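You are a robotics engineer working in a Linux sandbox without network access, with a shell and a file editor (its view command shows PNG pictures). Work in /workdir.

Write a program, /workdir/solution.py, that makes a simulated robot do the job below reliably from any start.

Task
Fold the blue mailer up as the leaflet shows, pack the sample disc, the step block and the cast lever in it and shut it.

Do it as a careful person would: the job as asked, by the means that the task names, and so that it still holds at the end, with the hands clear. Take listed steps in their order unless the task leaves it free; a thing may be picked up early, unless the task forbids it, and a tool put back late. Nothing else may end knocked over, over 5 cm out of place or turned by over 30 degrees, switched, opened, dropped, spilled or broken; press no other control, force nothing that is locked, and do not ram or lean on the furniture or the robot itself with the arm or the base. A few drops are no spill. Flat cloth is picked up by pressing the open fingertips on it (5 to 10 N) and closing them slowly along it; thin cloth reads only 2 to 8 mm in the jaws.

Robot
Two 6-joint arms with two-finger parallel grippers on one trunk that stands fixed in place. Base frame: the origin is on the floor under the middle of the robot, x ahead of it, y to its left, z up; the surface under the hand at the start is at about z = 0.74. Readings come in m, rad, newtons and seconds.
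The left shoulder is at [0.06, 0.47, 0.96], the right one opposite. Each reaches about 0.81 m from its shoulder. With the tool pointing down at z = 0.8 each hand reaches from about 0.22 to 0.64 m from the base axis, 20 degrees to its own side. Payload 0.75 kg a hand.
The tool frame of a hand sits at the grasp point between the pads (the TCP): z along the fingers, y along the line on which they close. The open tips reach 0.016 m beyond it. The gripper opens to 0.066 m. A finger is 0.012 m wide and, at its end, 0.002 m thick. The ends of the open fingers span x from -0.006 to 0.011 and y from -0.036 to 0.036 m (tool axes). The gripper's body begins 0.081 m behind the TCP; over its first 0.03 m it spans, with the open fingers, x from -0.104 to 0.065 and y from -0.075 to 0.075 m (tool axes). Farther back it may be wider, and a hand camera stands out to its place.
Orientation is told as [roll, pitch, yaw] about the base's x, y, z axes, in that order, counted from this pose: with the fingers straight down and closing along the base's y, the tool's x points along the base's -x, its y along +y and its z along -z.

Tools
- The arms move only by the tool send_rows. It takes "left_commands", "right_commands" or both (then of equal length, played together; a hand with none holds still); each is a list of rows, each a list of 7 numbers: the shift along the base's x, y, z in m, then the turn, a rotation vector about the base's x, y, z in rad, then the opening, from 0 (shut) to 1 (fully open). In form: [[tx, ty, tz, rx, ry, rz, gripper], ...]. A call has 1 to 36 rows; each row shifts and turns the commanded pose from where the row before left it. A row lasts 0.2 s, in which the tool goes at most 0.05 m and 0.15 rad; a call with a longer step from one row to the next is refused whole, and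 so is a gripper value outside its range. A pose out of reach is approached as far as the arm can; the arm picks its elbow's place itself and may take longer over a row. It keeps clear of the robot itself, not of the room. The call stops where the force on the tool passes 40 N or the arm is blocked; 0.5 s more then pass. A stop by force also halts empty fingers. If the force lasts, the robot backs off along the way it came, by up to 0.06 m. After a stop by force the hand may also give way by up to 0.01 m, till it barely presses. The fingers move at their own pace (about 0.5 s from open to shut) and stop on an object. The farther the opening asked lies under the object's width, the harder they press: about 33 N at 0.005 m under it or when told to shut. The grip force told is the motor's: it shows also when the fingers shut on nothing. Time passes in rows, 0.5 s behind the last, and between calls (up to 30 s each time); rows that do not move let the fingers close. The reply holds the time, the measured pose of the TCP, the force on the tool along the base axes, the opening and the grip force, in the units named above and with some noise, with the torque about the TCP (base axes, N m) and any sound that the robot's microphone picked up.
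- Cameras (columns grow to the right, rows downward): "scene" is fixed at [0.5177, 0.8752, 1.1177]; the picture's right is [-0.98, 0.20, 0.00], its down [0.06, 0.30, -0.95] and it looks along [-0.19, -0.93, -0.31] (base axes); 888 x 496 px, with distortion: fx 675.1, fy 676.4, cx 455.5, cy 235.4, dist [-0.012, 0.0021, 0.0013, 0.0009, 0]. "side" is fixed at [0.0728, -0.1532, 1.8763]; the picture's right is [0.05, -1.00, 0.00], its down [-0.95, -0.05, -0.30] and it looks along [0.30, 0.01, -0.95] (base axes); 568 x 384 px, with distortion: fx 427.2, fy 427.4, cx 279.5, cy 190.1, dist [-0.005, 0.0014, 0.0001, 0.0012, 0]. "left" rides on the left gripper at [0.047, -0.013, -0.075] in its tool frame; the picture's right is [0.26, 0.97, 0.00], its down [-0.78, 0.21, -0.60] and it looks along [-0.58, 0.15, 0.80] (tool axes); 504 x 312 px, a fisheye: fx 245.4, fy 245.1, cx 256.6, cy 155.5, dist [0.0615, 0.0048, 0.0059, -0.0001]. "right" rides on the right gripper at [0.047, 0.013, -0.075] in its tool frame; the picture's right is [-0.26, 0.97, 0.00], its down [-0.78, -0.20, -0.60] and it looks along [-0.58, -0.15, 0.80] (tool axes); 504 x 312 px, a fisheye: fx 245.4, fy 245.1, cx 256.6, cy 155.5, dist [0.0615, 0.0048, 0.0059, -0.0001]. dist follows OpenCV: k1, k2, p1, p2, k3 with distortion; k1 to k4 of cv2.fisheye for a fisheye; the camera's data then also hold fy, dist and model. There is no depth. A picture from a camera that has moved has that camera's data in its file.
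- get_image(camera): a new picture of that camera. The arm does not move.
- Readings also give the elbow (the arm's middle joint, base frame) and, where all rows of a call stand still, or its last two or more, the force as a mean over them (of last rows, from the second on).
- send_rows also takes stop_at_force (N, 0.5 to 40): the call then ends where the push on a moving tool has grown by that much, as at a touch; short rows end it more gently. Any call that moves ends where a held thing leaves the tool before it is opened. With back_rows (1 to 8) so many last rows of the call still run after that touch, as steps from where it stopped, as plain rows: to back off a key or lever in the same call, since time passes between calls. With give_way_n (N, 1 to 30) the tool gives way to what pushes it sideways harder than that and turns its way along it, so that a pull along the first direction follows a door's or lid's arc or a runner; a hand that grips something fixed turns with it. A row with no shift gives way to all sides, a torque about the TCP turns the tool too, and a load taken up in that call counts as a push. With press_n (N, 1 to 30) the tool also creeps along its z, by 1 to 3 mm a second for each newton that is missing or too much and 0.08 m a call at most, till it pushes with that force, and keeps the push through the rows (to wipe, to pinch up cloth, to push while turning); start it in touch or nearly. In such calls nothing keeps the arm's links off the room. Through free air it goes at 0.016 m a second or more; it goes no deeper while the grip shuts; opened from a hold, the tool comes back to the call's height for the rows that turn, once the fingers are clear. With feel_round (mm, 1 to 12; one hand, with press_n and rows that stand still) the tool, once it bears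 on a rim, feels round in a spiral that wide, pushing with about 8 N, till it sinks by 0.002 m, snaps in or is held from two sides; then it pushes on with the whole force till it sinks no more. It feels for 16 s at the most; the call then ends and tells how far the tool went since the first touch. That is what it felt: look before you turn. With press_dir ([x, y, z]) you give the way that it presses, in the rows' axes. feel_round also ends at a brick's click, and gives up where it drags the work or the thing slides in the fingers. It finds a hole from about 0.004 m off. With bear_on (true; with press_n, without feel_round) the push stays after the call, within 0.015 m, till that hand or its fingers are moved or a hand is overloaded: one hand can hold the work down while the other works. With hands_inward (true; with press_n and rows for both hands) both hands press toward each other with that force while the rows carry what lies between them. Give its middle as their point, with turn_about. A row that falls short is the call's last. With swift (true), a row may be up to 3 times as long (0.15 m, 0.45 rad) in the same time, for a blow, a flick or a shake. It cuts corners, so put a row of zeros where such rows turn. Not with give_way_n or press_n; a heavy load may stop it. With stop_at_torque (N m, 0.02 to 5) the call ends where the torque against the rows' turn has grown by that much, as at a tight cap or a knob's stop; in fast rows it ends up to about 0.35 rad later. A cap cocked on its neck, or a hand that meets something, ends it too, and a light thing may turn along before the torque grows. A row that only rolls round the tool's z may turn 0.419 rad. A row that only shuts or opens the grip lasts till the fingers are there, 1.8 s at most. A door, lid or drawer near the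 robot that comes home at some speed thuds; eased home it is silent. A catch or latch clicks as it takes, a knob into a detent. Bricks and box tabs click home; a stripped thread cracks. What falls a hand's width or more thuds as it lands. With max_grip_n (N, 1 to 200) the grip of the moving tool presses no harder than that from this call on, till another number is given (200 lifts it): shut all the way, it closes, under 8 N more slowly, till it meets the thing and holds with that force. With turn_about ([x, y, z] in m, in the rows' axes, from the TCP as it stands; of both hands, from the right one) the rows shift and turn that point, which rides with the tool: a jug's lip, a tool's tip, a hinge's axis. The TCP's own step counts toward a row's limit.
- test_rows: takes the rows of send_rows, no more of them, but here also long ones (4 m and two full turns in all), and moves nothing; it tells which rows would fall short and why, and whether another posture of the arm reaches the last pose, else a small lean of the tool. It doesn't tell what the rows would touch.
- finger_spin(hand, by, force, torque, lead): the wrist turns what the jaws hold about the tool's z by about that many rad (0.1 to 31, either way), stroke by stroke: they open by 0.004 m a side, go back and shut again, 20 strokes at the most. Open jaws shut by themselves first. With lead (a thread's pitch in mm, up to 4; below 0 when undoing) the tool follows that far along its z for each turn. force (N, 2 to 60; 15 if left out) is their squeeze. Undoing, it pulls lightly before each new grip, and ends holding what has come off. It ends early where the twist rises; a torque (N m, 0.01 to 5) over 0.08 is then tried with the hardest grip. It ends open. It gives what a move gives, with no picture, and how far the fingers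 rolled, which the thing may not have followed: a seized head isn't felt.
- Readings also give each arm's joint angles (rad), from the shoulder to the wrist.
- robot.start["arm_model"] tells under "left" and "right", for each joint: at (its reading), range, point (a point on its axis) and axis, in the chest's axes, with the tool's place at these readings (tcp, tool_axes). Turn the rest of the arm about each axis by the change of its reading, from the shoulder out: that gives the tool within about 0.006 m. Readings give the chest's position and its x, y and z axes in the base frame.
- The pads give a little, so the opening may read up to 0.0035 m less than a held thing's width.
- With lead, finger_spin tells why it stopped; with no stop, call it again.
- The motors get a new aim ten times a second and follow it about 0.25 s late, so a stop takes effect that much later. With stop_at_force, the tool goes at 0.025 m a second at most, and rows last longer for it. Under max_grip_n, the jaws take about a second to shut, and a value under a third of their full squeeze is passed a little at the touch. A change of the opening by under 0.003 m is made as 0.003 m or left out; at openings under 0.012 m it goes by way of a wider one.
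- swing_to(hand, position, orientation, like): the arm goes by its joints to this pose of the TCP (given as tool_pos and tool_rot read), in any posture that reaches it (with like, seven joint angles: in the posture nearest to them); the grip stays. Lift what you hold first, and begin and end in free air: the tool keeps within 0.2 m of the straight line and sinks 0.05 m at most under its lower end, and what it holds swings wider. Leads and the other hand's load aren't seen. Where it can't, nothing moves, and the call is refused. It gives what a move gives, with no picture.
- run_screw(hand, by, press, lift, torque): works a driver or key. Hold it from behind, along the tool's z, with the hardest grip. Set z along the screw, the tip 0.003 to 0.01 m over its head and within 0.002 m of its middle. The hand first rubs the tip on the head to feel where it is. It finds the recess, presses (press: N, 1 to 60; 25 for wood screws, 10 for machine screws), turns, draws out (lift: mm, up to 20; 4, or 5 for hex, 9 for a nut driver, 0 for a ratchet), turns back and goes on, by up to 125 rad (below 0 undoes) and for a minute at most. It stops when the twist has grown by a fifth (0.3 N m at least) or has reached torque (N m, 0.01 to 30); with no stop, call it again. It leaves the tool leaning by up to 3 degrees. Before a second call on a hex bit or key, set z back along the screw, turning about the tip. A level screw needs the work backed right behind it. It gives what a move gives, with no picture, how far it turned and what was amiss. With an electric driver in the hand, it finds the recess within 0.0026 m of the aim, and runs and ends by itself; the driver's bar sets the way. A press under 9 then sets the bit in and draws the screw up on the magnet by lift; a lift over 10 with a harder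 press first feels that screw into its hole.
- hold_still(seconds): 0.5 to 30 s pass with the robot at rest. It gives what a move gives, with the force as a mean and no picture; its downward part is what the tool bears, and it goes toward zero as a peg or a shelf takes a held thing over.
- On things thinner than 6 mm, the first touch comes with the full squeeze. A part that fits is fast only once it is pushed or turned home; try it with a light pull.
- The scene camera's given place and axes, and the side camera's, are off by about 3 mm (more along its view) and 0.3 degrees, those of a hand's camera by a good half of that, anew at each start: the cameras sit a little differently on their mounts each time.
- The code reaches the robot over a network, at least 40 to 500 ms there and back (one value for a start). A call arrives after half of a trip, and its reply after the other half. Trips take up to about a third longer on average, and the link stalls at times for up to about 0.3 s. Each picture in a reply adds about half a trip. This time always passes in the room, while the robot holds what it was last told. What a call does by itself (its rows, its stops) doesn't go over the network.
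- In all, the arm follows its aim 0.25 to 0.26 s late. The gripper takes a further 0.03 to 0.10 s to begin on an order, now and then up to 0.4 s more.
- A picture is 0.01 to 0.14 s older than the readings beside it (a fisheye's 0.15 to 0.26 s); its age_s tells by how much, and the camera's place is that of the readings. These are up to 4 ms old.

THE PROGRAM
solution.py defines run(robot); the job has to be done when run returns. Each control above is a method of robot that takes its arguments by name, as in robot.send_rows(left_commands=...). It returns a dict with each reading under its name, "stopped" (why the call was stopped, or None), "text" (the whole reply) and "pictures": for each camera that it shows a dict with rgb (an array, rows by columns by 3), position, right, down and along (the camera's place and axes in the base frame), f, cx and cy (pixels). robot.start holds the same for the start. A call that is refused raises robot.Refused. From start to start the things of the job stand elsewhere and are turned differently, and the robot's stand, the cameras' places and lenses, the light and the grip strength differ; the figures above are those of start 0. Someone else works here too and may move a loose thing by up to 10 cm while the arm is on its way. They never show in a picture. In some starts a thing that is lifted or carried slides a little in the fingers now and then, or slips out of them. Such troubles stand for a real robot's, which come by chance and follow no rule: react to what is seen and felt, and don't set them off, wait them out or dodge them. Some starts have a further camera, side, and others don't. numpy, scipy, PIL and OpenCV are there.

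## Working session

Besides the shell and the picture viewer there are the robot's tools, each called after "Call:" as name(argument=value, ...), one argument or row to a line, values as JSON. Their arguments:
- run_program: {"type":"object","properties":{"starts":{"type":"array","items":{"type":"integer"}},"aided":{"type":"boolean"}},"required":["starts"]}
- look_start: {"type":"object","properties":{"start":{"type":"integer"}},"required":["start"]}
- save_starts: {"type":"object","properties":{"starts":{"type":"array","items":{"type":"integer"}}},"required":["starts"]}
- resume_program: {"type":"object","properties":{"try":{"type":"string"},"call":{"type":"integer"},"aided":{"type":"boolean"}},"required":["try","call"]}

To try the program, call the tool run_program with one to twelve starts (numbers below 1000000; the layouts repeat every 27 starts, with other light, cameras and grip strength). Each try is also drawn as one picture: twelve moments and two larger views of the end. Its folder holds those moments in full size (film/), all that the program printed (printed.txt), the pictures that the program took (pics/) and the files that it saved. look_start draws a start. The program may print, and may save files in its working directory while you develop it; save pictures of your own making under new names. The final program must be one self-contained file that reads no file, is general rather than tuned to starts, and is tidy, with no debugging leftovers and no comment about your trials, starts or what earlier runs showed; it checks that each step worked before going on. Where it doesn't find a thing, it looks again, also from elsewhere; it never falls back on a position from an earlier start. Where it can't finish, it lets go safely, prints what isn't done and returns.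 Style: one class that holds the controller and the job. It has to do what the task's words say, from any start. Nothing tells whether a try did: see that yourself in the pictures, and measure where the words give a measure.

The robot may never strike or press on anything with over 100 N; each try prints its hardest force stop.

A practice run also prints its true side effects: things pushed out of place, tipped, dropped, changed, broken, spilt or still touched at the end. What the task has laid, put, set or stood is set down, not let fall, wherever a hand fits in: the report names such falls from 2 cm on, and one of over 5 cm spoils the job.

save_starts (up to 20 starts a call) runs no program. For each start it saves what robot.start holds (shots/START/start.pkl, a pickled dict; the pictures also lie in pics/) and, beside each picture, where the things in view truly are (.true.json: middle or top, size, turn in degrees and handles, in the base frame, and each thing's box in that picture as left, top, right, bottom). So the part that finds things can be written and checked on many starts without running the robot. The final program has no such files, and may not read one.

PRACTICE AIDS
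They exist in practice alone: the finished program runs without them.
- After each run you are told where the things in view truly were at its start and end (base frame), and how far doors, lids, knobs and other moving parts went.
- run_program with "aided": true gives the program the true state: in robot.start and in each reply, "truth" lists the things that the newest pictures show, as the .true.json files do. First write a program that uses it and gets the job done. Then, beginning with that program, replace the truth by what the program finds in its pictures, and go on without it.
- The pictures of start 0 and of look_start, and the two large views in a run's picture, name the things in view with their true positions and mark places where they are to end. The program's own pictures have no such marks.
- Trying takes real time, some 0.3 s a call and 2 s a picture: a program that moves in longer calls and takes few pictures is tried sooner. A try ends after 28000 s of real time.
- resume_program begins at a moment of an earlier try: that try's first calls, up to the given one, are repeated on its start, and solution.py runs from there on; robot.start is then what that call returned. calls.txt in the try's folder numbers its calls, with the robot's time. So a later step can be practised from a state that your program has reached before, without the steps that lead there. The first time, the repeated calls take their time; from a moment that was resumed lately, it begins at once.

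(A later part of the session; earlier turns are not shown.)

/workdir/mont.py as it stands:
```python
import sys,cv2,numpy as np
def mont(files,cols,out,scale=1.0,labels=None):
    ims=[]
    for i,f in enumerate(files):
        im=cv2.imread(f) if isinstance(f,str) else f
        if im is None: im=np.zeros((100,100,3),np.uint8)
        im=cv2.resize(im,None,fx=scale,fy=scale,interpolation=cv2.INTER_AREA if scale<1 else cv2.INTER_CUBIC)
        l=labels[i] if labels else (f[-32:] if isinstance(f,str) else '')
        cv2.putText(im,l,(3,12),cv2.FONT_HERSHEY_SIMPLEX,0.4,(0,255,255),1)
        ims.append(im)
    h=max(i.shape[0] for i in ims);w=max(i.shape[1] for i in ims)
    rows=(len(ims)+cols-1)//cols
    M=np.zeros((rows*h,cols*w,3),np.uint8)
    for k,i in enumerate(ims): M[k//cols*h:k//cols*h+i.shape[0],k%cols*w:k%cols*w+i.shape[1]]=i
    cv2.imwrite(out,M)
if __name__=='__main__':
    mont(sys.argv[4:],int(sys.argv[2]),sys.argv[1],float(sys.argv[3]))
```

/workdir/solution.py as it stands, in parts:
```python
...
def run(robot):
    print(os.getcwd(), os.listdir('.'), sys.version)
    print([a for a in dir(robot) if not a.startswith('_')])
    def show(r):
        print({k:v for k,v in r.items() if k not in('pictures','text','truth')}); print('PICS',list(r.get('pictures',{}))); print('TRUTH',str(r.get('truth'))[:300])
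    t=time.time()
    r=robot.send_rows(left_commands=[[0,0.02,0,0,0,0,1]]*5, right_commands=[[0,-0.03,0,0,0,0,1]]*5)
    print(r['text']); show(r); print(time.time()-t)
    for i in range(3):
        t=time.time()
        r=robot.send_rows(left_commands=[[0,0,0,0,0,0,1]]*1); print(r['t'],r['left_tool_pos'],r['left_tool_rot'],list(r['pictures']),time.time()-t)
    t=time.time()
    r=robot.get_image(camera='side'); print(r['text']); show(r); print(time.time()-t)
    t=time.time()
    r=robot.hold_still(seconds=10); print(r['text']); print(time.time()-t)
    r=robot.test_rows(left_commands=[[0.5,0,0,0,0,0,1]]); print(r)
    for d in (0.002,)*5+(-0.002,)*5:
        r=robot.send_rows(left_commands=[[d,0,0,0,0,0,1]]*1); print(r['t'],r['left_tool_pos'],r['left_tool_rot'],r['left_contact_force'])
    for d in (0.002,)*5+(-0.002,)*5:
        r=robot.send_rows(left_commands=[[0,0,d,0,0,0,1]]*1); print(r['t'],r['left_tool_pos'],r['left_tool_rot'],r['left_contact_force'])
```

```bash
cd /workdir; mkdir -p dev; cat > dev/lib.py <<'EOF'
import numpy as np, cv2, pickle, os, time, json
from scipy.spatial.transform import Rotation as Rot
np.set_printoptions(precision=4,suppress=True,linewidth=200)
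R0=np.diag([-1.,1,-1])
def rpy2R(r): return Rot.from_euler('xyz',r).as_matrix()@R0
def rv(v): return Rot.from_rotvec(v).as_matrix()
def logR(R): return Rot.from_matrix(R).as_rotvec()
def unit(v): v=np.asarray(v,float); return v/np.linalg.norm(v)
def Rz(a): return rv([0,0,a])
D=np.radians
def frame(z,y):
    z=unit(z); y=np.asarray(y,float); y=unit(y-z*(y@z)); return np.stack([np.cross(y,z),y,z],1)
def aim(az,tilt,roll=0):
    """tool leaning: points towards azimuth az (deg), tilt deg from straight down; roll 0: jaws horizontal, fisheye camera underneath"""
    return Rz(D(az))@rv([0,-D(tilt),0])@R0@Rz(D(roll))
class Cam:
    def __init__(s,d):
        s.p=np.array(d['position'],float); R=np.stack([d['right'],d['down'],d['along']],1).astype(float)
        u,_,v=np.linalg.svd(R); s.R=u@v
        s.fx=d['f']; s.fy=d.get('fy',d['f']); s.cx=d['cx']; s.cy=d['cy']; s.k=np.array(d.get('dist',[0]*5),float); s.fish=d.get('model')=='fisheye'
        s.rgb=d.get('rgb')
    def proj(s,P):
        q=(np.asarray(P,float)-s.p)@s.R; k=s.k
        if s.fish:
            r=np.hypot(q[...,0],q[...,1])+1e-12; t=np.arctan2(r,q[...,2]); t2=t*t
            g=t*(1+t2*(k[0]+t2*(k[1]+t2*(k[2]+t2*k[3]))))/r; x=q[...,0]*g; y=q[...,1]*g
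        else:
            z=np.maximum(q[...,2],1e-3); a=q[...,0]/z; b=q[...,1]/z; r2=a*a+b*b; g=1+r2*(k[0]+r2*(k[1]+r2*k[4]))
            x=a*g+2*k[2]*a*b+k[3]*(r2+2*a*a); y=b*g+k[2]*(r2+2*b*b)+2*k[3]*a*b
        return np.stack([s.fx*x+s.cx,s.fy*y+s.cy],-1)
    def rays(s,uv):
        uv=np.asarray(uv,float); sh=uv.shape[:-1]; K=np.array([[s.fx,0,s.cx],[0,s.fy,s.cy],[0,0,1]])
        if s.fish:
            x=(uv[...,0]-s.cx)/s.fx; y=(uv[...,1]-s.cy)/s.fy; d=np.hypot(x,y)+1e-12; t=d.copy(); k=s.k
            for _ in range(12):
                t2=t*t; t=d/(1+t2*(k[0]+t2*(k[1]+t2*(k[2]+t2*k[3]))))
            q=np.stack([np.sin(t)*x/d,np.sin(t)*y/d,np.cos(t)],-1)
        else:
            n=cv2.undistortPoints(uv.reshape(-1,1,2),K,s.k).reshape(*sh,2); q=np.concatenate([n,np.ones(sh+(1,))],-1); q/=np.linalg.norm(q,axis=-1,keepdims=True)
        return q@s.R.T
    def onplane(s,uv,z):
        r=s.rays(uv); return s.p+r*((z-s.p[2])/r[...,2:3])
    def ortho(s,x0,x1,y0,y1,z,res=0.001):
        X,Y=np.meshgrid(np.arange(x1,x0,-res),np.arange(y1,y0,-res),indexing='ij')
        uv=s.proj(np.stack([X,Y,np.full_like(X,z)],-1)).astype(np.float32)
        return cv2.remap(s.rgb,uv[...,0],uv[...,1],cv2.INTER_CUBIC)
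def loadcam(path):
    d=json.load(open(path[:-4]+'.json')); d['rgb']=cv2.imread(path)[...,::-1].copy(); return Cam(d)
SH={'left':np.array([.06,.47,.96]),'right':np.array([.06,-.47,.96])}
HANDS=('left','right')
class Bot:
    def __init__(s,robot,resume=None):
        s.r=robot; s.n=0; s.last=robot.start; s.truth={}; s.mem={}; s.log={}
        s.cmd={}; s.grip={}
        if resume:
            st=pickle.load(open(f'/workdir/runs/{resume[0]}/state.pkl','rb')); s.n=resume[1]
            s.log={k:v for k,v in st.items() if k<=s.n}
            s.cmd,s.grip,s.last,s.truth,s.mem=pickle.loads(st[s.n])
        else:
            for h in HANDS: s.cmd[h]=s.pose(h); s.grip[h]=1.
            s.note(robot.start)
    def note(s,r):
        for t in r.get('truth',[]): s.truth[t['name'].replace('blue mailer ','')]=dict(t,n=s.n)
        if 'left_tool_pos' in r: s.last={k:v for k,v in r.items() if k not in('pictures',)}
    def save(s):
        s.log[s.n]=pickle.dumps((s.cmd,s.grip,s.last,s.truth,s.mem)); pickle.dump(s.log,open('state.pkl','wb'))
    def call(s,name,**kw):
        r=getattr(s.r,name)(**kw); s.n+=1; s.note(r); s.save(); return r
    def pose(s,h): return np.array(s.last[h+'_tool_pos']),rpy2R(s.last[h+'_tool_rot'])
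    def F(s,h): return np.array(s.last[h+'_contact_force'])
    def pic(s,*cams):
        out=[Cam(s.call('get_image',camera=c)['pictures'][c]) for c in cams]
        return out[0] if len(out)==1 else out
    def path(s,h,wps,v,w):
        p,R=s.cmd[h]; g=s.grip[h]; rows=[]
        for wp in wps:
            p1=p if wp[0] is None else np.array(wp[0],float); R1=R if len(wp)<2 or wp[1] is None else wp[1]; g=g if len(wp)<3 or wp[2] is None else wp[2]
            dr=logR(R1@R.T); n=max(1,int(np.ceil(max(np.linalg.norm(p1-p)/(v*.2),np.linalg.norm(dr)/(w*.2))-1e-6)))
            rows+=[[*((p1-p)/n),*(dr/n),g]]*n; p,R=p1,R1
        return rows
    def move(s,left=None,right=None,v=.2,w=.7,wait=0,**kw):
        rows={h:s.path(h,wps,v,w) for h,wps in (('left',left),('right',right)) if wps}
        n=max(map(len,rows.values()))+wait
        for h in rows: rows[h]+=[[0.]*6+[rows[h][-1][6]]]*(n-len(rows[h]))
        for i in range(0,n,36):
            for h in rows:
                p,R=s.cmd[h]
                for row in rows[h][i:i+36]: p=p+row[:3]; R=rv(row[3:6])@R; s.grip[h]=row[6]
                s.cmd[h]=(p,R)
            r=s.call('send_rows',**{h+'_commands':[[float(x) for x in row] for row in rows[h][i:i+36]] for h in rows},**kw)
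            extra=[l for l in r['text'].split('\n') if not l.startswith(('t:','left_','right_','chest','left joints','right joints'))]
            if extra: print('   #',s.n,extra)
            if r['stopped']:
                for h in rows: s.cmd[h]=s.pose(h)
                s.save(); return r
        return r
    def go(s,h,*wps,**kw): return s.move(**{h:list(wps)},**kw)
    def rel(s,h,d,**kw): return s.go(h,(s.cmd[h][0]+np.array(d),),**kw)
    def show(s,h,tag=''):
        p,R=s.pose(h); c,Rc=s.cmd[h]
        print(f'{s.n:3d} {tag} {h[0]} p',p,'err',((p-c)*1000).round(1),np.degrees(logR(R@Rc.T)).round(1),'F',s.F(h),'w',s.last[h+'_width'])
    def angles(s,tag=''):
        def short(k): return ''.join(w[0] for w in k.split()).upper() if k not in('lid',) else k
        m=s.truth['blue mailer']
        print(f'{s.n:3d} {tag}',m['centre'],m['yaw'],m['tilt'],' '.join(f"{short(k)}={t['now']:.0f}" for k,t in sorted(s.truth.items()) if 'now' in t and t['n']==s.n and abs(t['now'])>.4))
    def box(s):
        m=s.truth['blue mailer']; c=np.array([*m['centre'][:2],0.74]); R=Rz(D(m['yaw']+90))
        return (lambda x,y,z: c+R@np.array([x,y,z])/1000), m['yaw']+90
EOF
cat > mk.sh <<'EOF'
#!/bin/bash
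# experiment: lib + script from stdin
cat /workdir/dev/lib.py - > /workdir/solution.py
EOF
chmod +x mk.sh
./mk.sh <<'EOF'
def run(robot):
    b=Bot(robot)
    P,yaw=b.box()
    b.move(left=[([.35,.35,1.0],aim(0,0),0)],right=[([.35,-.35,1.0],aim(0,0),0)]); b.show('left'); b.show('right')
    b.pic('side','scene','left','right')
    # leaflet
    b.go('right',([.42,-.36,.93],aim(10,15),1),wait=2); b.show('right'); b.pic('right')
    b.go('right',([.47,-.36,.90],aim(10,15),1),wait=2); b.show('right'); b.pic('right')
    b.go('right',([.35,-.35,1.0],aim(0,0),1))
    for p,az,t in [([.33,.2,.88],-45,-20),([.3,.1,.88],-60,-15),([.40,.1,.88],-50,-10),([.40,.1,.92],-50,0),([.45,.15,.86],-40,0),([.3,.25,.82],-60,-20),([.3,.15,.82],-90,-20)]:
        b.go('left',(p,aim(az,t),1),wait=2); b.show('left'); b.pic('left')
    for az,t,g in [(0,0,1),(90,0,1),(90,0,0),(90,0,.5)]:
        b.go('left',([.43,.5,.92],aim(az-12,t),g),wait=2); b.show('left'); b.pic('scene','left')
EOF
```

```text
(no output)
```

Call:
run_program(
  starts=[20],
  aided=true,
)

```text
start 20: the program ran to its end; ended at 37 s after 36 calls; force stops 0; side effects: none; picture: runs/004_start20/film.png
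truly, at the start (base frame, m): blue mailer middle [0.325, 0.051, 0.741], turned -93.0 degrees; sample disc middle [0.596, 0.25, 0.748], turned -76.0 degrees; blue mailer inside top [0.329, 0.051, 0.743], turned -93.0 degrees; step block middle [0.46, 0.274, 0.748], turned 102.0 degrees; cast lever middle [0.391, -0.224, 0.748], turned -147.0 degrees; blue mailer left inner wall middle [0.335, 0.259, 0.741], turned to 0.0 degrees (shut 90.0, open 0.0); blue mailer left wall top middle [0.333, 0.221, 0.741], turned to 0.0 degrees (shut 90.0, open 0.0); blue mailer left back ear middle [0.425, 0.168, 0.741], turned to 0.0 degrees (shut 90.0, open 0.0); blue mailer left outer wall middle [0.331, 0.184, 0.741], turned to 0.0 degrees (shut 90.0, open 0.0); blue mailer left lid wing middle [0.521, 0.154, 0.741], turned to 0.0 degrees (shut 90.0, open 0.0); blue mailer right outer wall middle [0.318, -0.082, 0.741], turned to 0.0 degrees (shut 90.0, open 0.0); blue mailer right front ear middle [0.224, -0.067, 0.741], turned to -0.0 degrees (shut 90.0, open 0.0); blue mailer right wall top middle [0.316, -0.12, 0.741], turned to 0.0 degrees (shut 90.0, open 0.0); blue mailer right inner wall middle [0.314, -0.157, 0.741], turned to 0.0 degrees (shut 90.0, open 0.0); blue mailer left front ear middle [0.236, 0.178, 0.741], turned to -0.0 degrees (shut 90.0, open 0.0); blue mailer right back ear middle [0.413, -0.076, 0.741], turned to 0.0 degrees (shut 90.0, open 0.0)
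truly, at the end (base frame, m): blue mailer middle [0.325, 0.051, 0.741], turned -93.0 degrees; sample disc middle [0.596, 0.25, 0.748], turned -76.0 degrees; blue mailer inside top [0.329, 0.051, 0.743], turned -93.0 degrees; step block middle [0.46, 0.274, 0.748], turned 102.0 degrees; cast lever middle [0.391, -0.224, 0.748], turned -147.0 degrees; blue mailer left inner wall middle [0.335, 0.259, 0.741], turned to 0.0 degrees (shut 90.0, open 0.0); blue mailer right inner wall middle [0.314, -0.157, 0.741], turned to 0.0 degrees (shut 90.0, open 0.0); blue mailer left wall top middle [0.333, 0.221, 0.741], turned to 0.0 degrees (shut 90.0, open 0.0); blue mailer right wall top middle [0.316, -0.12, 0.741], turned to 0.0 degrees (shut 90.0, open 0.0); blue mailer right outer wall middle [0.318, -0.082, 0.741], turned to 0.0 degrees (shut 90.0, open 0.0); blue mailer left outer wall middle [0.331, 0.184, 0.741], turned to 0.0 degrees (shut 90.0, open 0.0); blue mailer left back ear middle [0.425, 0.168, 0.741], turned to 0.0 degrees (shut 90.0, open 0.0); blue mailer right back ear middle [0.413, -0.076, 0.741], turned to 0.0 degrees (shut 90.0, open 0.0); leaflet middle [0.698, -0.302, 0.873], turned -87.0 degrees; blue mailer left lid wing middle [0.521, 0.154, 0.741], turned to 0.0 degrees (shut 90.0, open 0.0); blue mailer right front ear middle [0.224, -0.067, 0.741], turned to -0.0 degrees (shut 90.0, open 0.0)
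truly, parts that move: blue mailer left inner wall turns from 90 (shut) to 0 (open) degrees: 0 at the start, 0 to 0 on the way, 0 at the end; blue mailer left wall top turns from 90 (shut) to 0 (open) degrees: 0 at the start, 0 to 0 on the way, 0 at the end; blue mailer left back ear turns from 90 (shut) to 0 (open) degrees: 0 at the start, 0 to 0 on the way, 0 at the end; blue mailer left outer wall turns from 90 (shut) to 0 (open) degrees: 0 at the start, 0 to 0 on the way, 0 at the end; blue mailer left lid wing turns from 90 (shut) to 0 (open) degrees: 0 at the start, 0 to 0 on the way, 0 at the end; blue mailer right outer wall turns from 90 (shut) to 0 (open) degrees: 0 at the start, 0 to 0 on the way, 0 at the end; blue mailer right front ear turns from 90 (shut) to 0 (open) degrees: -0 at the start, -0 to -0 on the way, -0 at the end; blue mailer right wall top turns from 90 (shut) to 0 (open) degrees: 0 at the start, 0 to 0 on the way, 0 at the end
  1  l p [0.353  0.3495 1.0002] err [ 3.  -0.5  0.2] [ 0.   0.  -0.1] F [ 2.7 -0.7  0.2] w 0.0
  1  r p [ 0.3498 -0.3485  1.0026] err [-0.2  1.5  2.6] [ 0.3  0.7 -0.3] F [2.1 1.8 0.8] w 0.0
  6  r p [ 0.4184 -0.3591  0.9383] err [-1.6  0.9  8.3] [1.2 0.1 0.1] F [ 0.4 -0.1  0.7] w 0.0656
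  8  r p [ 0.4626 -0.3581  0.9006] err [-7.4  1.9  0.6] [0.8 0.9 0.2] F [-2.9  0.2  0.5] w 0.0656
 11  l p [0.3302 0.2032 0.883 ] err [0.2 3.2 3. ] [-0.5  0.1  0.6] F [-3.1  2.6  0.5] w 0.066
 13  l p [0.2984 0.1019 0.8803] err [-1.6  1.9  0.3] [-0.2  0.4  0. ] F [-0.6  2.9 -0.4] w 0.066
 15  l p [0.3986 0.1044 0.8805] err [-1.4  4.4  0.5] [-0.1  0.3 -0.1] F [-2.4  4.2 -0.1] w 0.066
 17  l p [0.398  0.1015 0.9102] err [-2.   1.5 -9.8] [ 0.7  1.2 -0. ] F [ 3.  -3.8  0. ] w 0.066
 19  l p [0.4494 0.1524 0.8602] err [-0.6  2.4  0.2] [-0.3  0.1  0.1] F [-1.4  1.5 -0.3] w 0.066
 21  l p [0.2983 0.2527 0.8186] err [-1.7  2.7 -1.4] [0.1 0.8 0.2] F [ 1.6 -1.6 -2.2] w 0.066
 23  l p [0.2969 0.1538 0.8221] err [-3.1  3.8  2.1] [-0.5  1.   0.2] F [-1.9  2.4 -0.1] w 0.066
 25  l p [0.4267 0.5019 0.9218] err [-3.3  1.9  1.8] [-0.5  0.1 -0.2] F [-2.9 -0.5 -0.9] w 0.066
 28  l p [0.428  0.5    0.9219] err [-2.  -0.   1.9] [ 0.6  0.3 -0.1] F [0.  0.  0.7] w 0.066
 31  l p [0.4278 0.5005 0.9219] err [-2.2  0.5  1.9] [ 0.9  0.3 -0.1] F [-2.2  1.  -1. ] w 0.0
 34  l p [0.4281 0.4998 0.922 ] err [-1.9 -0.2  2. ] [0.9 0.3 0. ] F [-0.3  0.8  0.5] w 0.033
```

```bash
cd /workdir; R=runs/004_start20/pics; ls $R/*.png | xargs -n1 basename | tr '\n' ' '; python3 mont.py v/a.png 3 1.25 $R/007_right.png $R/009_right.png $R/01[2468]_left.png $R/02[024]_left.png $R/027_left.png $R/033_left.png $R/036_left.png;  python3 mont.py v/b.png 2 1 $R/026_scene.png $R/029_scene.png $R/032_scene.png $R/003_scene.png
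```

```text
000_left.png 000_right.png 000_scene.png 000_side.png 002_side.png 003_scene.png 004_left.png 005_right.png 007_right.png 009_right.png 013_left.png 015_left.png 018_left.png 020_left.png 022_left.png 025_left.png 027_left.png 030_scene.png 031_left.png 033_scene.png 034_left.png 036_scene.png 037_left.png 039_scene.png 040_left.png [ WARN:0@0.126] global loadsave.cpp:275 findDecoder imread_('runs/004_start20/pics/033_left.png'): can't open/read file: check file path/integrity
[ WARN:0@0.126] global loadsave.cpp:275 findDecoder imread_('runs/004_start20/pics/036_left.png'): can't open/read file: check file path/integrity
[ WARN:0@0.013] global loadsave.cpp:275 findDecoder imread_('runs/004_start20/pics/026_scene.png'): can't open/read file: check file path/integrity
[ WARN:0@0.013] global loadsave.cpp:275 findDecoder imread_('runs/004_start20/pics/029_scene.png'): can't open/read file: check file path/integrity
[ WARN:0@0.013] global loadsave.cpp:275 findDecoder imread_('runs/004_start20/pics/032_scene.png'): can't open/read file: check file path/integrity
```

View /workdir/v/a.png

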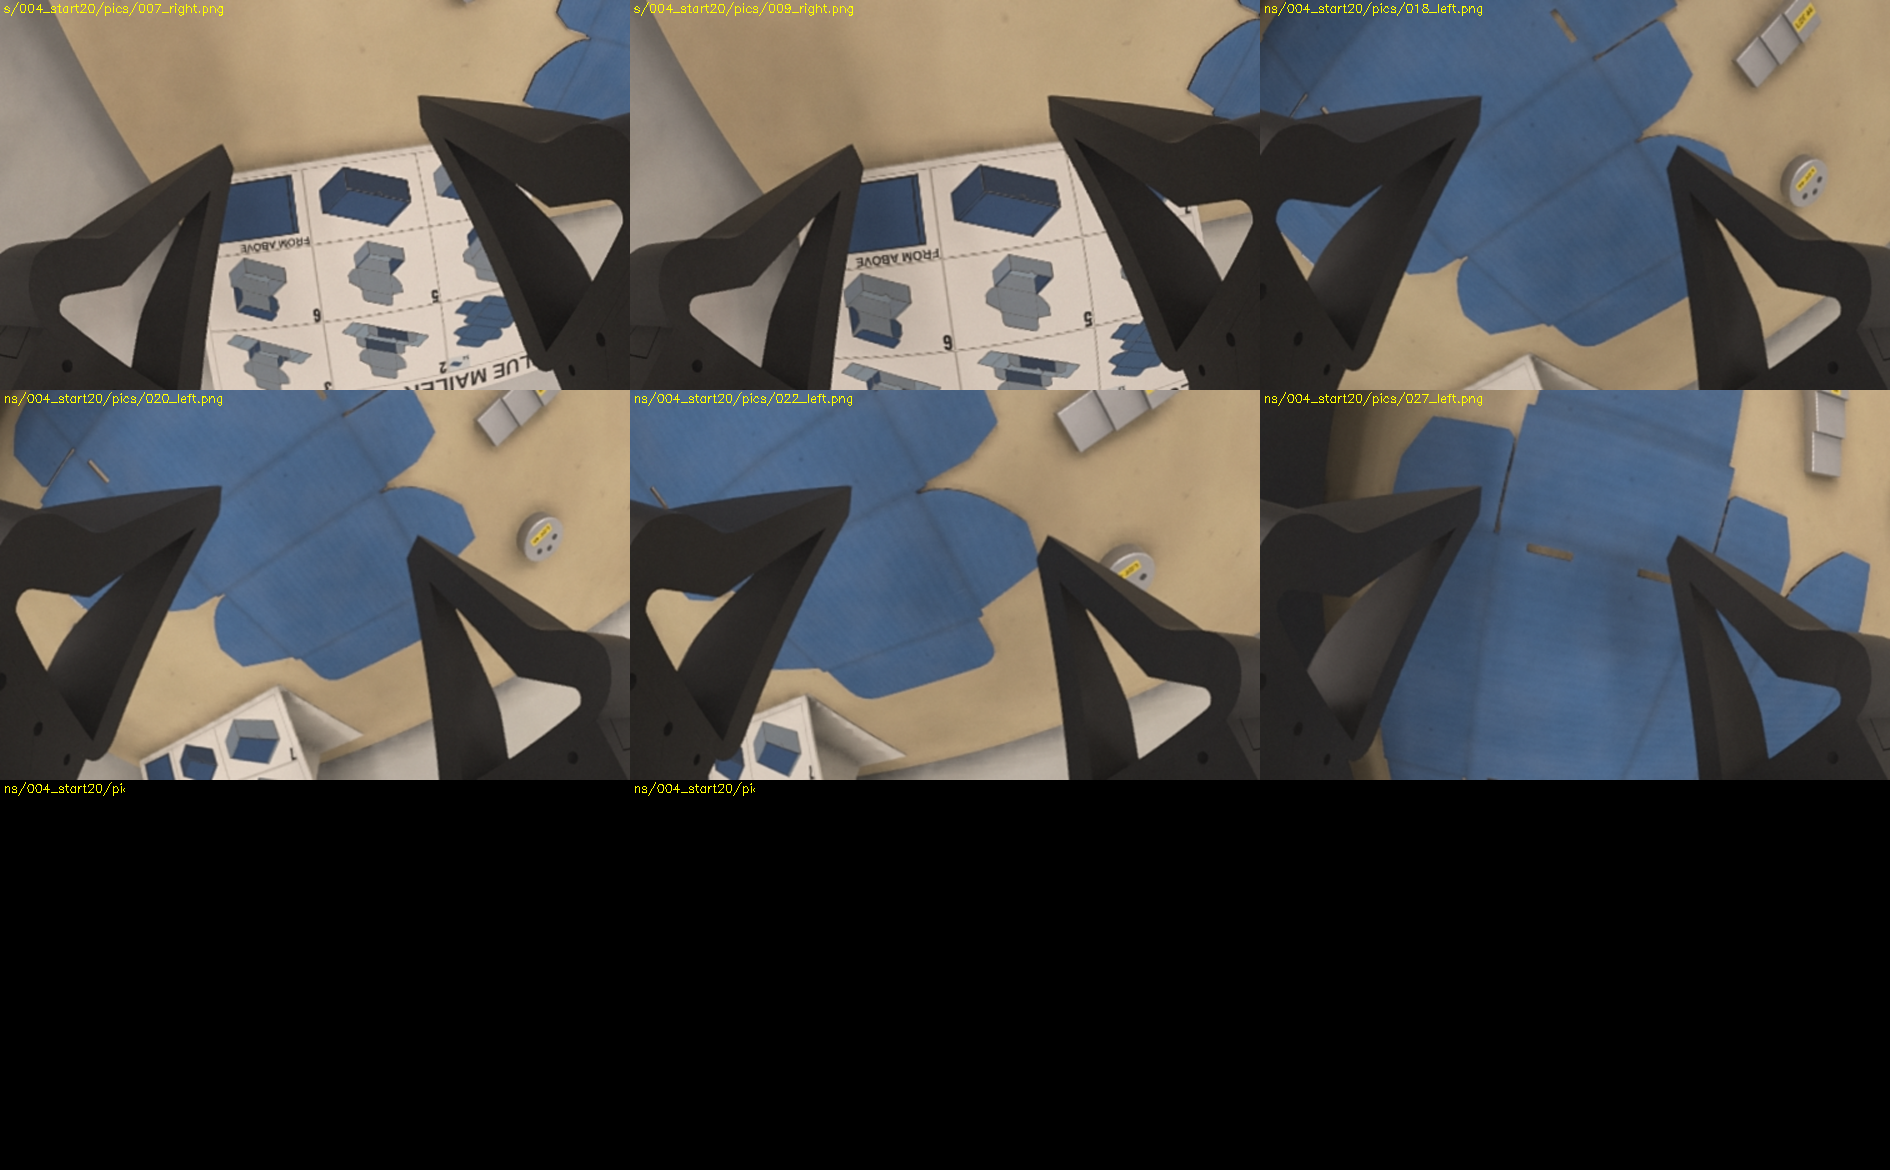

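View /workdir/v/b.png

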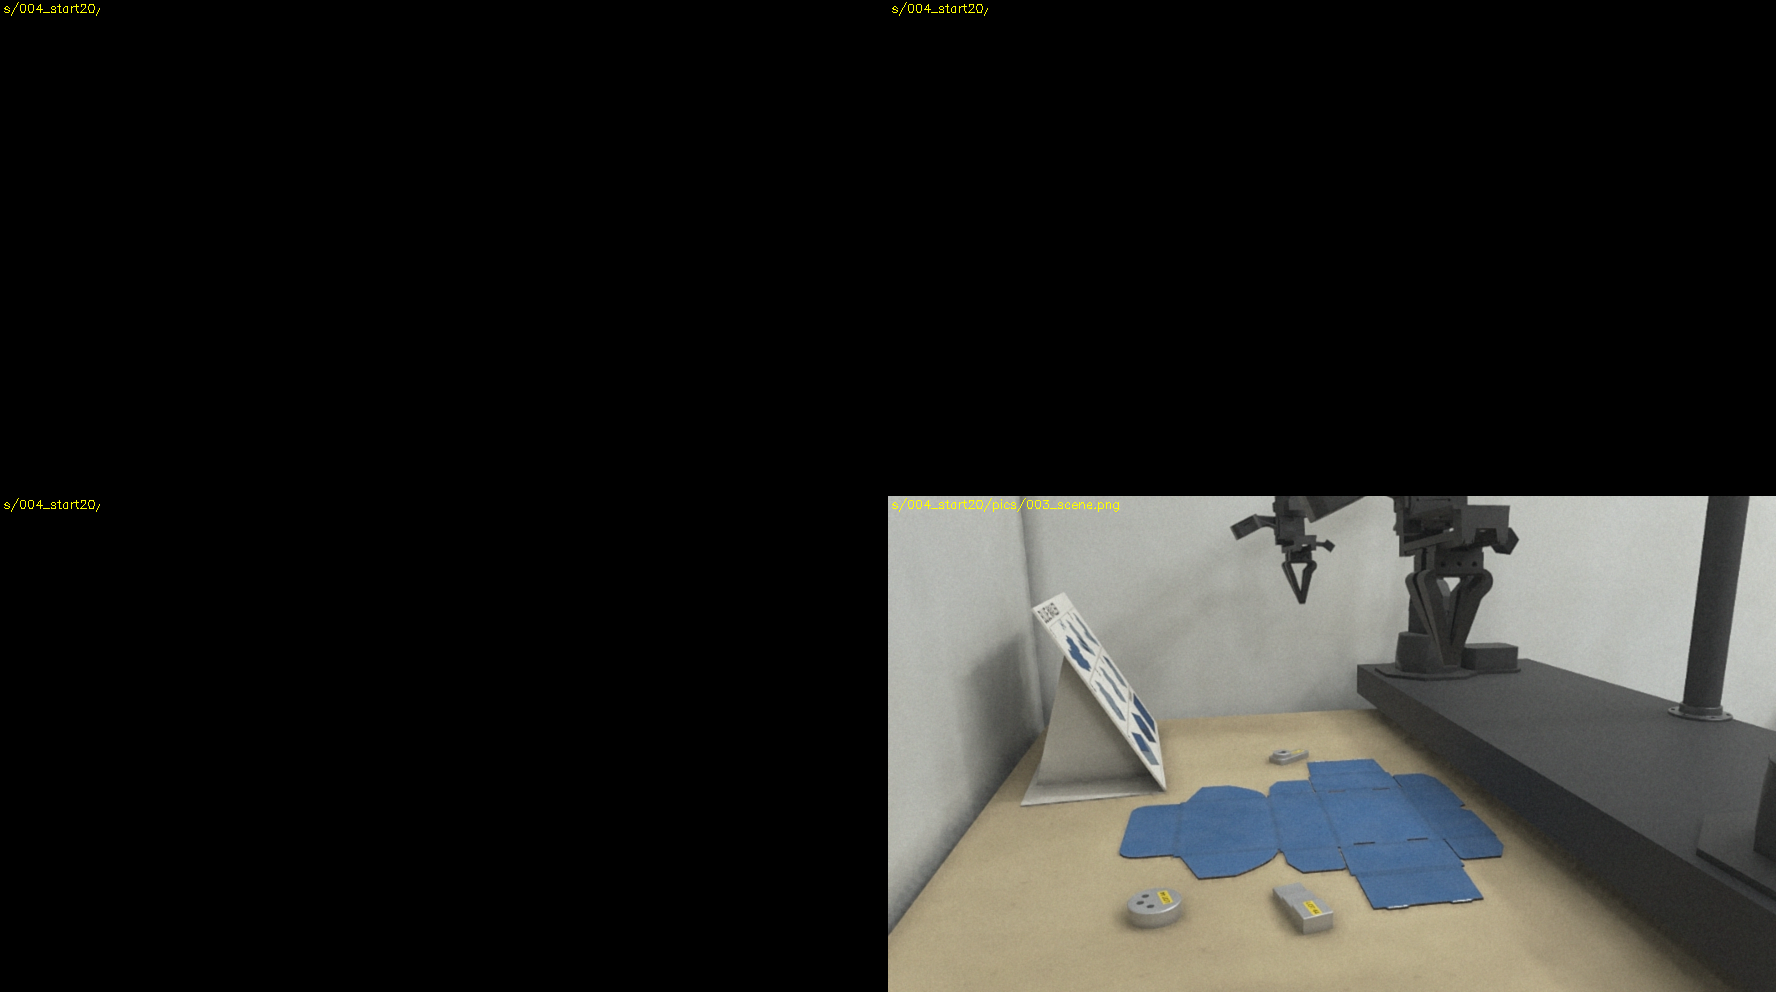

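```bash
cd /workdir; R=runs/004_start20/pics; cat runs/004_start20/calls.txt | tr '\n' ';'; python3 - <<'EOF'
import sys; sys.path.insert(0,'dev')
from lib import *
from mont import mont
R='runs/004_start20/pics/'
ims=[cv2.imread(R+f)[0:496,250:750] for f in ('030_scene.png','033_scene.png','036_scene.png')]
ims+=[cv2.imread(R+f) for f in ('031_left.png','037_left.png','040_left.png')]
mont(ims,3,'v/b.png',1.2)
c=loadcam(R+'003_scene.png'); a=c.ortho(.15,.7,-.25,.35,.743,.0007)
c=loadcam(R+'002_side.png'); b=c.ortho(.15,.7,-.25,.35,.743,.0007)
cv2.imwrite('v/a.png',np.hstack([a,b])[...,::-1])
EOF
```

```text
1 2.3 s send_rows;2 2.5 s get_image;3 2.8 s get_image;4 3.1 s get_image;5 3.4 s get_image;6 5.2 s send_rows;7 5.4 s get_image;8 7.0 s send_rows;9 7.2 s get_image;10 8.8 s send_rows;11 11.4 s send_rows;12 11.6 s get_image;13 13.4 s send_rows;14 13.6 s get_image;15 15.3 s send_rows;16 15.6 s get_image;17 17.3 s send_rows;18 17.6 s get_image;19 19.5 s send_rows;20 19.7 s get_image;21 21.9 s send_rows;22 22.1 s get_image;23 24.1 s send_rows;24 24.3 s get_image;25 27.5 s send_rows;26 27.7 s get_image;27 28.1 s get_image;28 31.6 s send_rows;29 31.9 s get_image;30 32.2 s get_image;31 34.0 s send_rows;32 34.3 s get_image;33 34.6 s get_image;34 36.2 s send_rows;35 36.4 s get_image;36 36.7 s get_image;
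```

View /workdir/v/b.png

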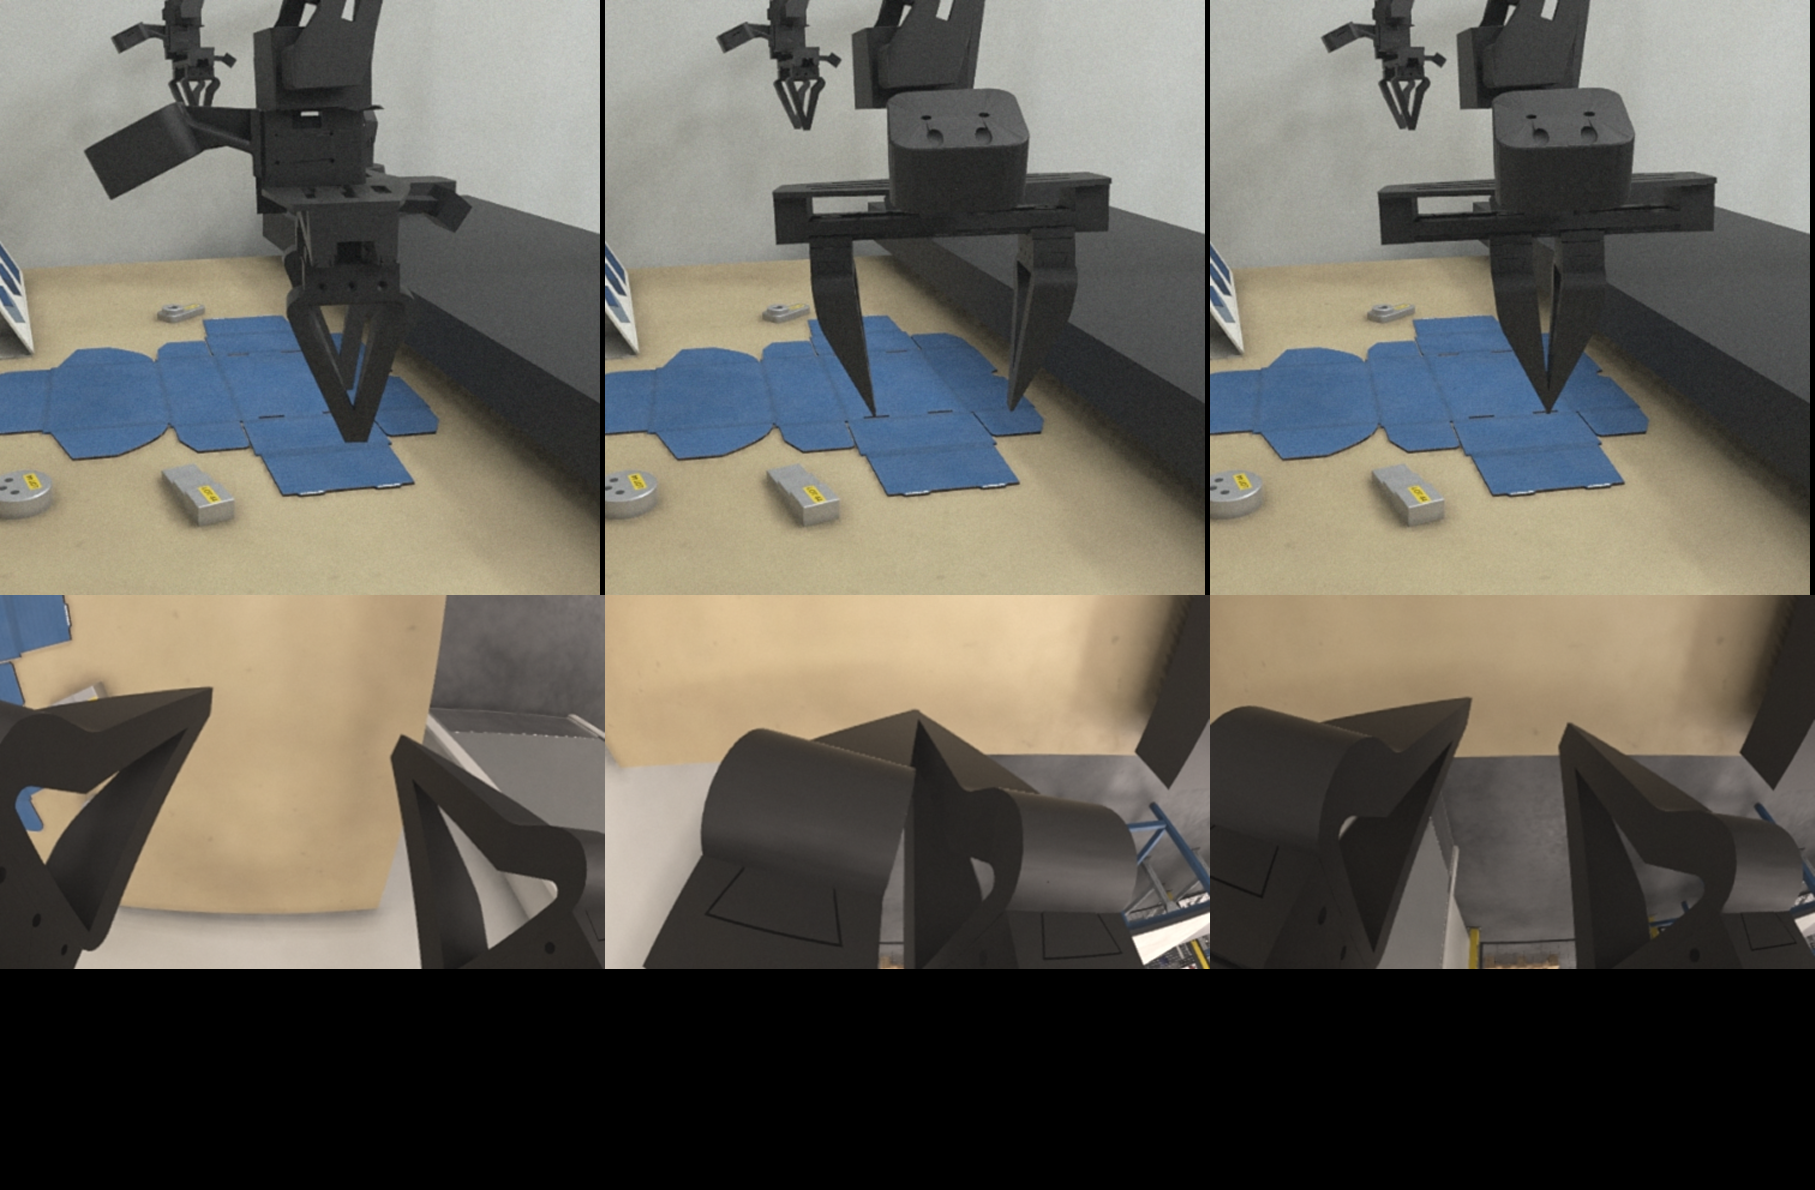

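View /workdir/v/a.png

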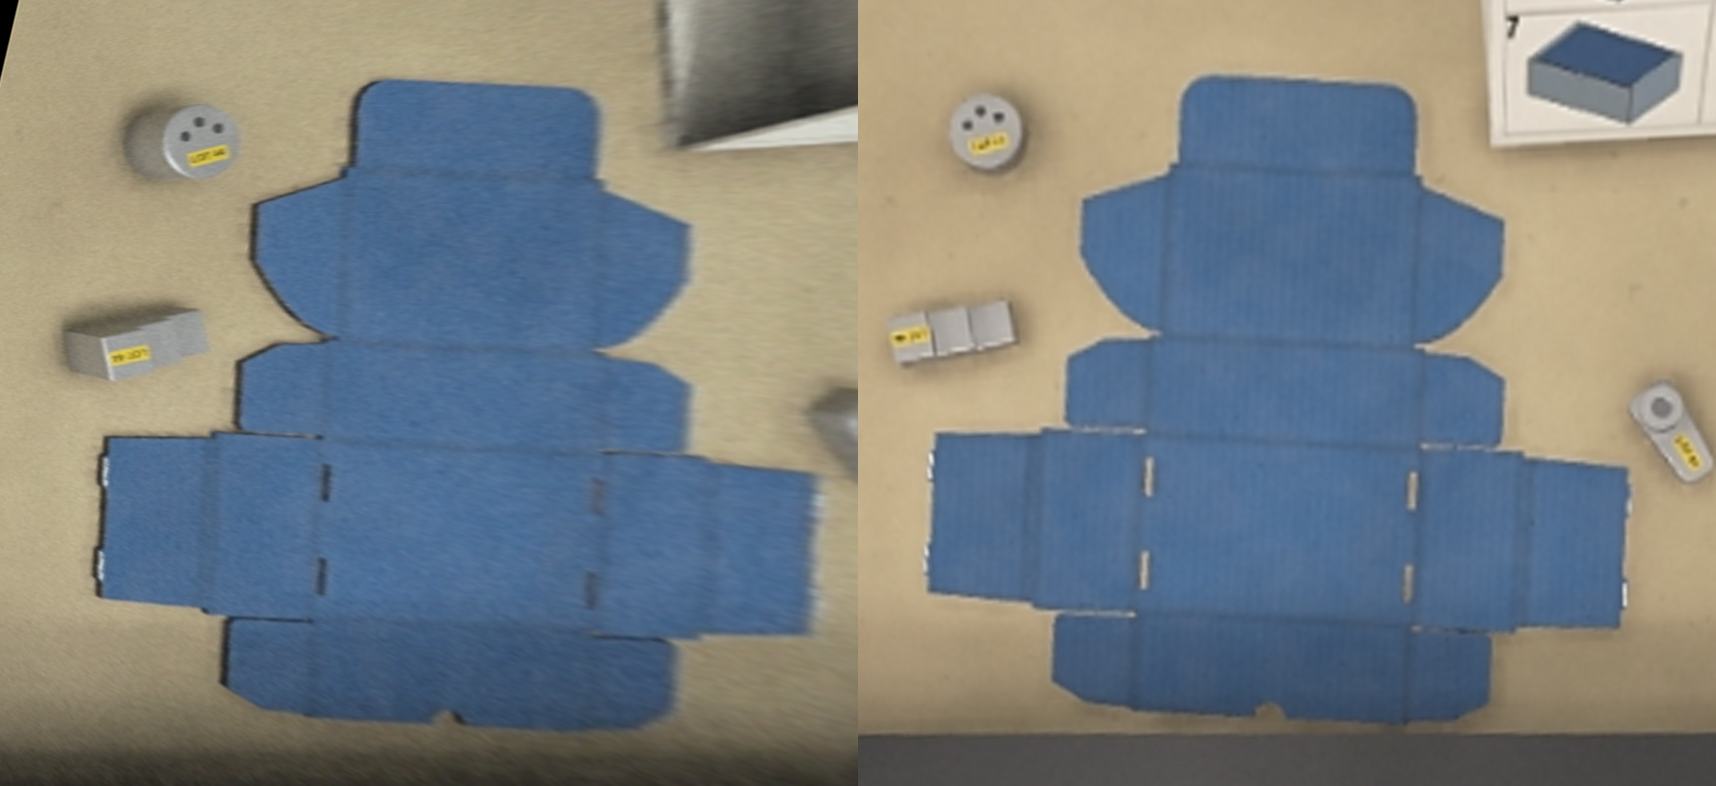

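```bash
cd /workdir; cat > dev/avg.py <<'EOF'
import sys; sys.path.insert(0,'dev')
from lib import *
import glob
res=.0004
X,Y=np.meshgrid(np.arange(.33,-.15,-res),np.arange(.26,-.26,-res),indexing='ij')
def view(c,m):
    a=D(m['yaw']+90); P=np.stack([X,Y,0*X],-1)@Rz(a).T+[*m['centre'][:2],.743]
    uv=c.proj(P).astype(np.float32); return cv2.remap(c.rgb,uv[...,0],uv[...,1],cv2.INTER_CUBIC).astype(np.float32)
def blue(im): return cv2.GaussianBlur(((im[...,2]-im[...,0])/(im.sum(-1)+30)).astype(np.float32),(0,0),3)
ref=view(loadcam('runs/004_start20/pics/002_side.png'),{'centre':[.325,.051],'yaw':-93})
ims=[];ws=[]
for i in range(27):
    if i==11: continue
    m=[t for t in json.load(open(f'shots/{i}/pics/000_side.true.json'))['things'] if t['name']=='blue mailer']
    if not m: continue
    im=view(loadcam(f'shots/{i}/pics/000_side.png'),m[0])
    ok=(im.sum(-1)>200)&(np.abs(im[...,2]-im[...,0])>25)|(im.sum(-1)>330); ok=cv2.erode(cv2.morphologyEx(ok.astype(np.uint8),cv2.MORPH_CLOSE,np.ones((15,15))),np.ones((21,21)))
    W=np.eye(2,3,dtype=np.float32)
    try: _,W=cv2.findTransformECC(blue(ref),blue(im),W,cv2.MOTION_EUCLIDEAN,(3,50,1e-5),ok,1)
    except Exception as e: continue
    f=cv2.INTER_LINEAR+cv2.WARP_INVERSE_MAP
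    ims.append(cv2.warpAffine(im,W,im.shape[1::-1],flags=f)); ws.append(cv2.warpAffine(ok.astype(np.float32),W,im.shape[1::-1],flags=f))
    ims[-1]*=np.median(ref[700:900,500:800],axis=(0,1)).sum()/np.median(ims[-1][ws[-1]>.5].reshape(-1,3),axis=0).sum()*1.3
A=sum(i*w[...,None] for i,w in zip(ims,ws))/(sum(ws)[...,None]+1e-6)
A=np.clip(A+1.5*(A-cv2.GaussianBlur(A,(0,0),5)),0,255).astype(np.uint8)[...,::-1].copy()
np.save('dev/avg.npy',A)
for x in range(-140,331,20):
    r=int(round((.33-x/1000)/res)); cv2.line(A,(0,r),(12,r),(0,0,255),1); cv2.putText(A,str(x),(14,r+4),0,.4,(0,0,255),1)
    for y in range(-240,241,20):
        cv2.circle(A,(int(round((.26-y/1000)/res)),r),1,(0,0,255),-1)
for y in range(-240,241,20): cv2.putText(A,str(y),(int((.26-y/1000)/res)-12,12),0,.4,(0,0,255),1)
cv2.imwrite('v/a.png',A); print(len(ims))
EOF
python3 dev/avg.py
```

```text
26
```

View /workdir/v/a.png

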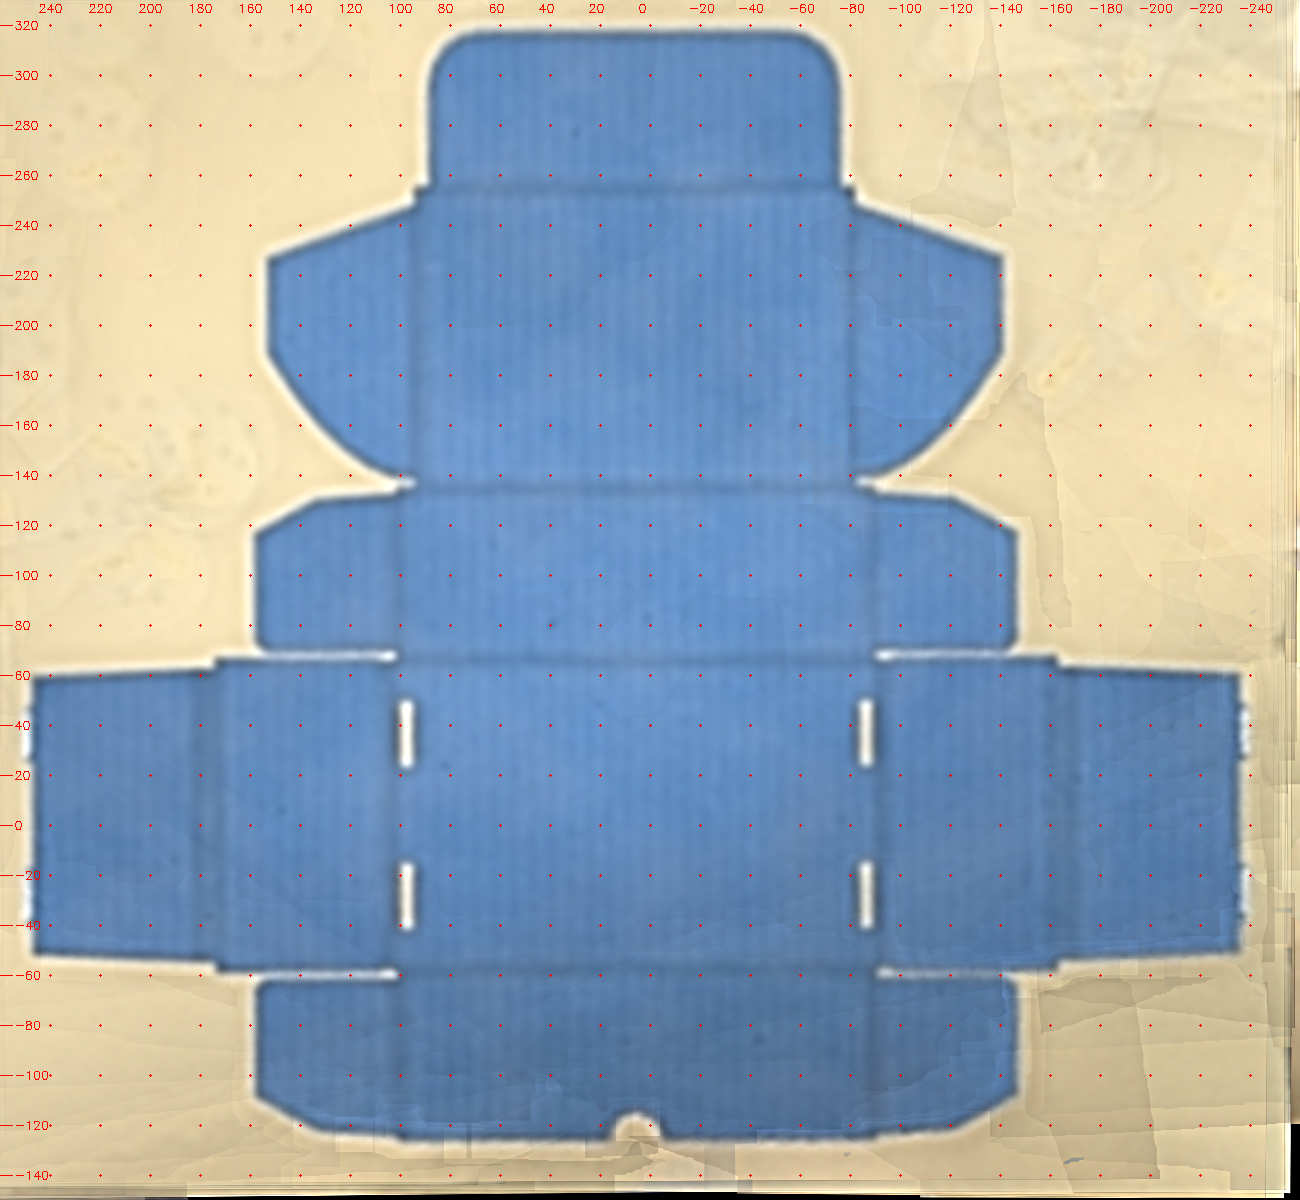

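```bash
cd /workdir; python3 - <<'EOF'
import sys; sys.path.insert(0,'dev')
from lib import *
d=json.load(open('runs/004_start20/pics/031_left.json'))
d.update(position=[.047,-.013,-.075],right=[.26,.97,0],down=[-.78,.21,-.6],along=[-.58,.15,.8]); c=Cam(d)
for uv,y in [((212,688),-.033),((210,712),-.033),((402,735),.033),((391,757),.033)]:
    r=c.rays(np.array([[uv[0]/1.2,(uv[1]-595)/1.2]]))[0]
    print(c.p+r*(y-c.p[1])/r[1], c.p+r*(.016-c.p[2])/r[2])
EOF
cat >> dev/lib.py <<'EOF'
    def snap(s,*cams):
        for c in cams:
            im=s.pic(c); cv2.imwrite(f'p{s.n:03d}_{c}.png',im.rgb[...,::-1])
            pickle.dump((im,s.last,s.truth),open(f'p{s.n:03d}_{c}.pkl','wb'))
def tcp(tip,R,y=0.): return np.asarray(tip,float)-R@np.array([0.002,y,0.016])
def lowy(R,g=1.): return (1 if R[2,1]<0 else -1)*(0.033*g+0.001)
EOF
./mk.sh <<'EOF'
def run(robot):
    b=Bot(robot)
    P,yaw=b.box()
    Rr=aim(55,20); Rl=aim(yaw-90,55,-90); print(Rl); y=lowy(Rl)
    b.move(left=[([.35,.35,1.0],aim(0,0),1),(tcp(P(0,254,40),Rl,y),Rl,1)],right=[(tcp(P(0,-20,150),Rr),Rr,0),(tcp(P(0,-20,25),Rr),Rr,0)],wait=2); b.show('left'); b.show('right')
    for i in range(9):
        b.rel('right',[0,0,-.004]); b.show('right'); print('   tip',b.pose('right')[0]+b.pose('right')[1]@[.002,0,.016])
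    b.rel('left',[0,0,-.02])
    for i in range(7):
        b.rel('left',[0,0,-.004]); b.show('left');  print('   tip',b.pose('left')[0]+b.pose('left')[1]@[.002,y,.016])
    b.snap('side','scene','left','right'); b.angles()
    for i in range(8):
        b.rel('left',P(0,-4,0)-P(0,0,0)); b.show('left'); b.angles()
    b.snap('scene','left')
    for i in range(8):
        b.rel('left',P(0,-1,4)-P(0,0,0)); b.show('left'); b.angles()
    b.snap('scene','left')
EOF
```

```text
[ 0.0147 -0.033   0.0047] [ 0.0101 -0.0358  0.016 ]
[ 0.0066 -0.033   0.0055] [ 0.0014 -0.0356  0.016 ]
[0.0086 0.033  0.0196] [0.01   0.0312 0.016 ]
[-0.0016  0.033   0.0199] [0.0004 0.0311 0.016 ]
```

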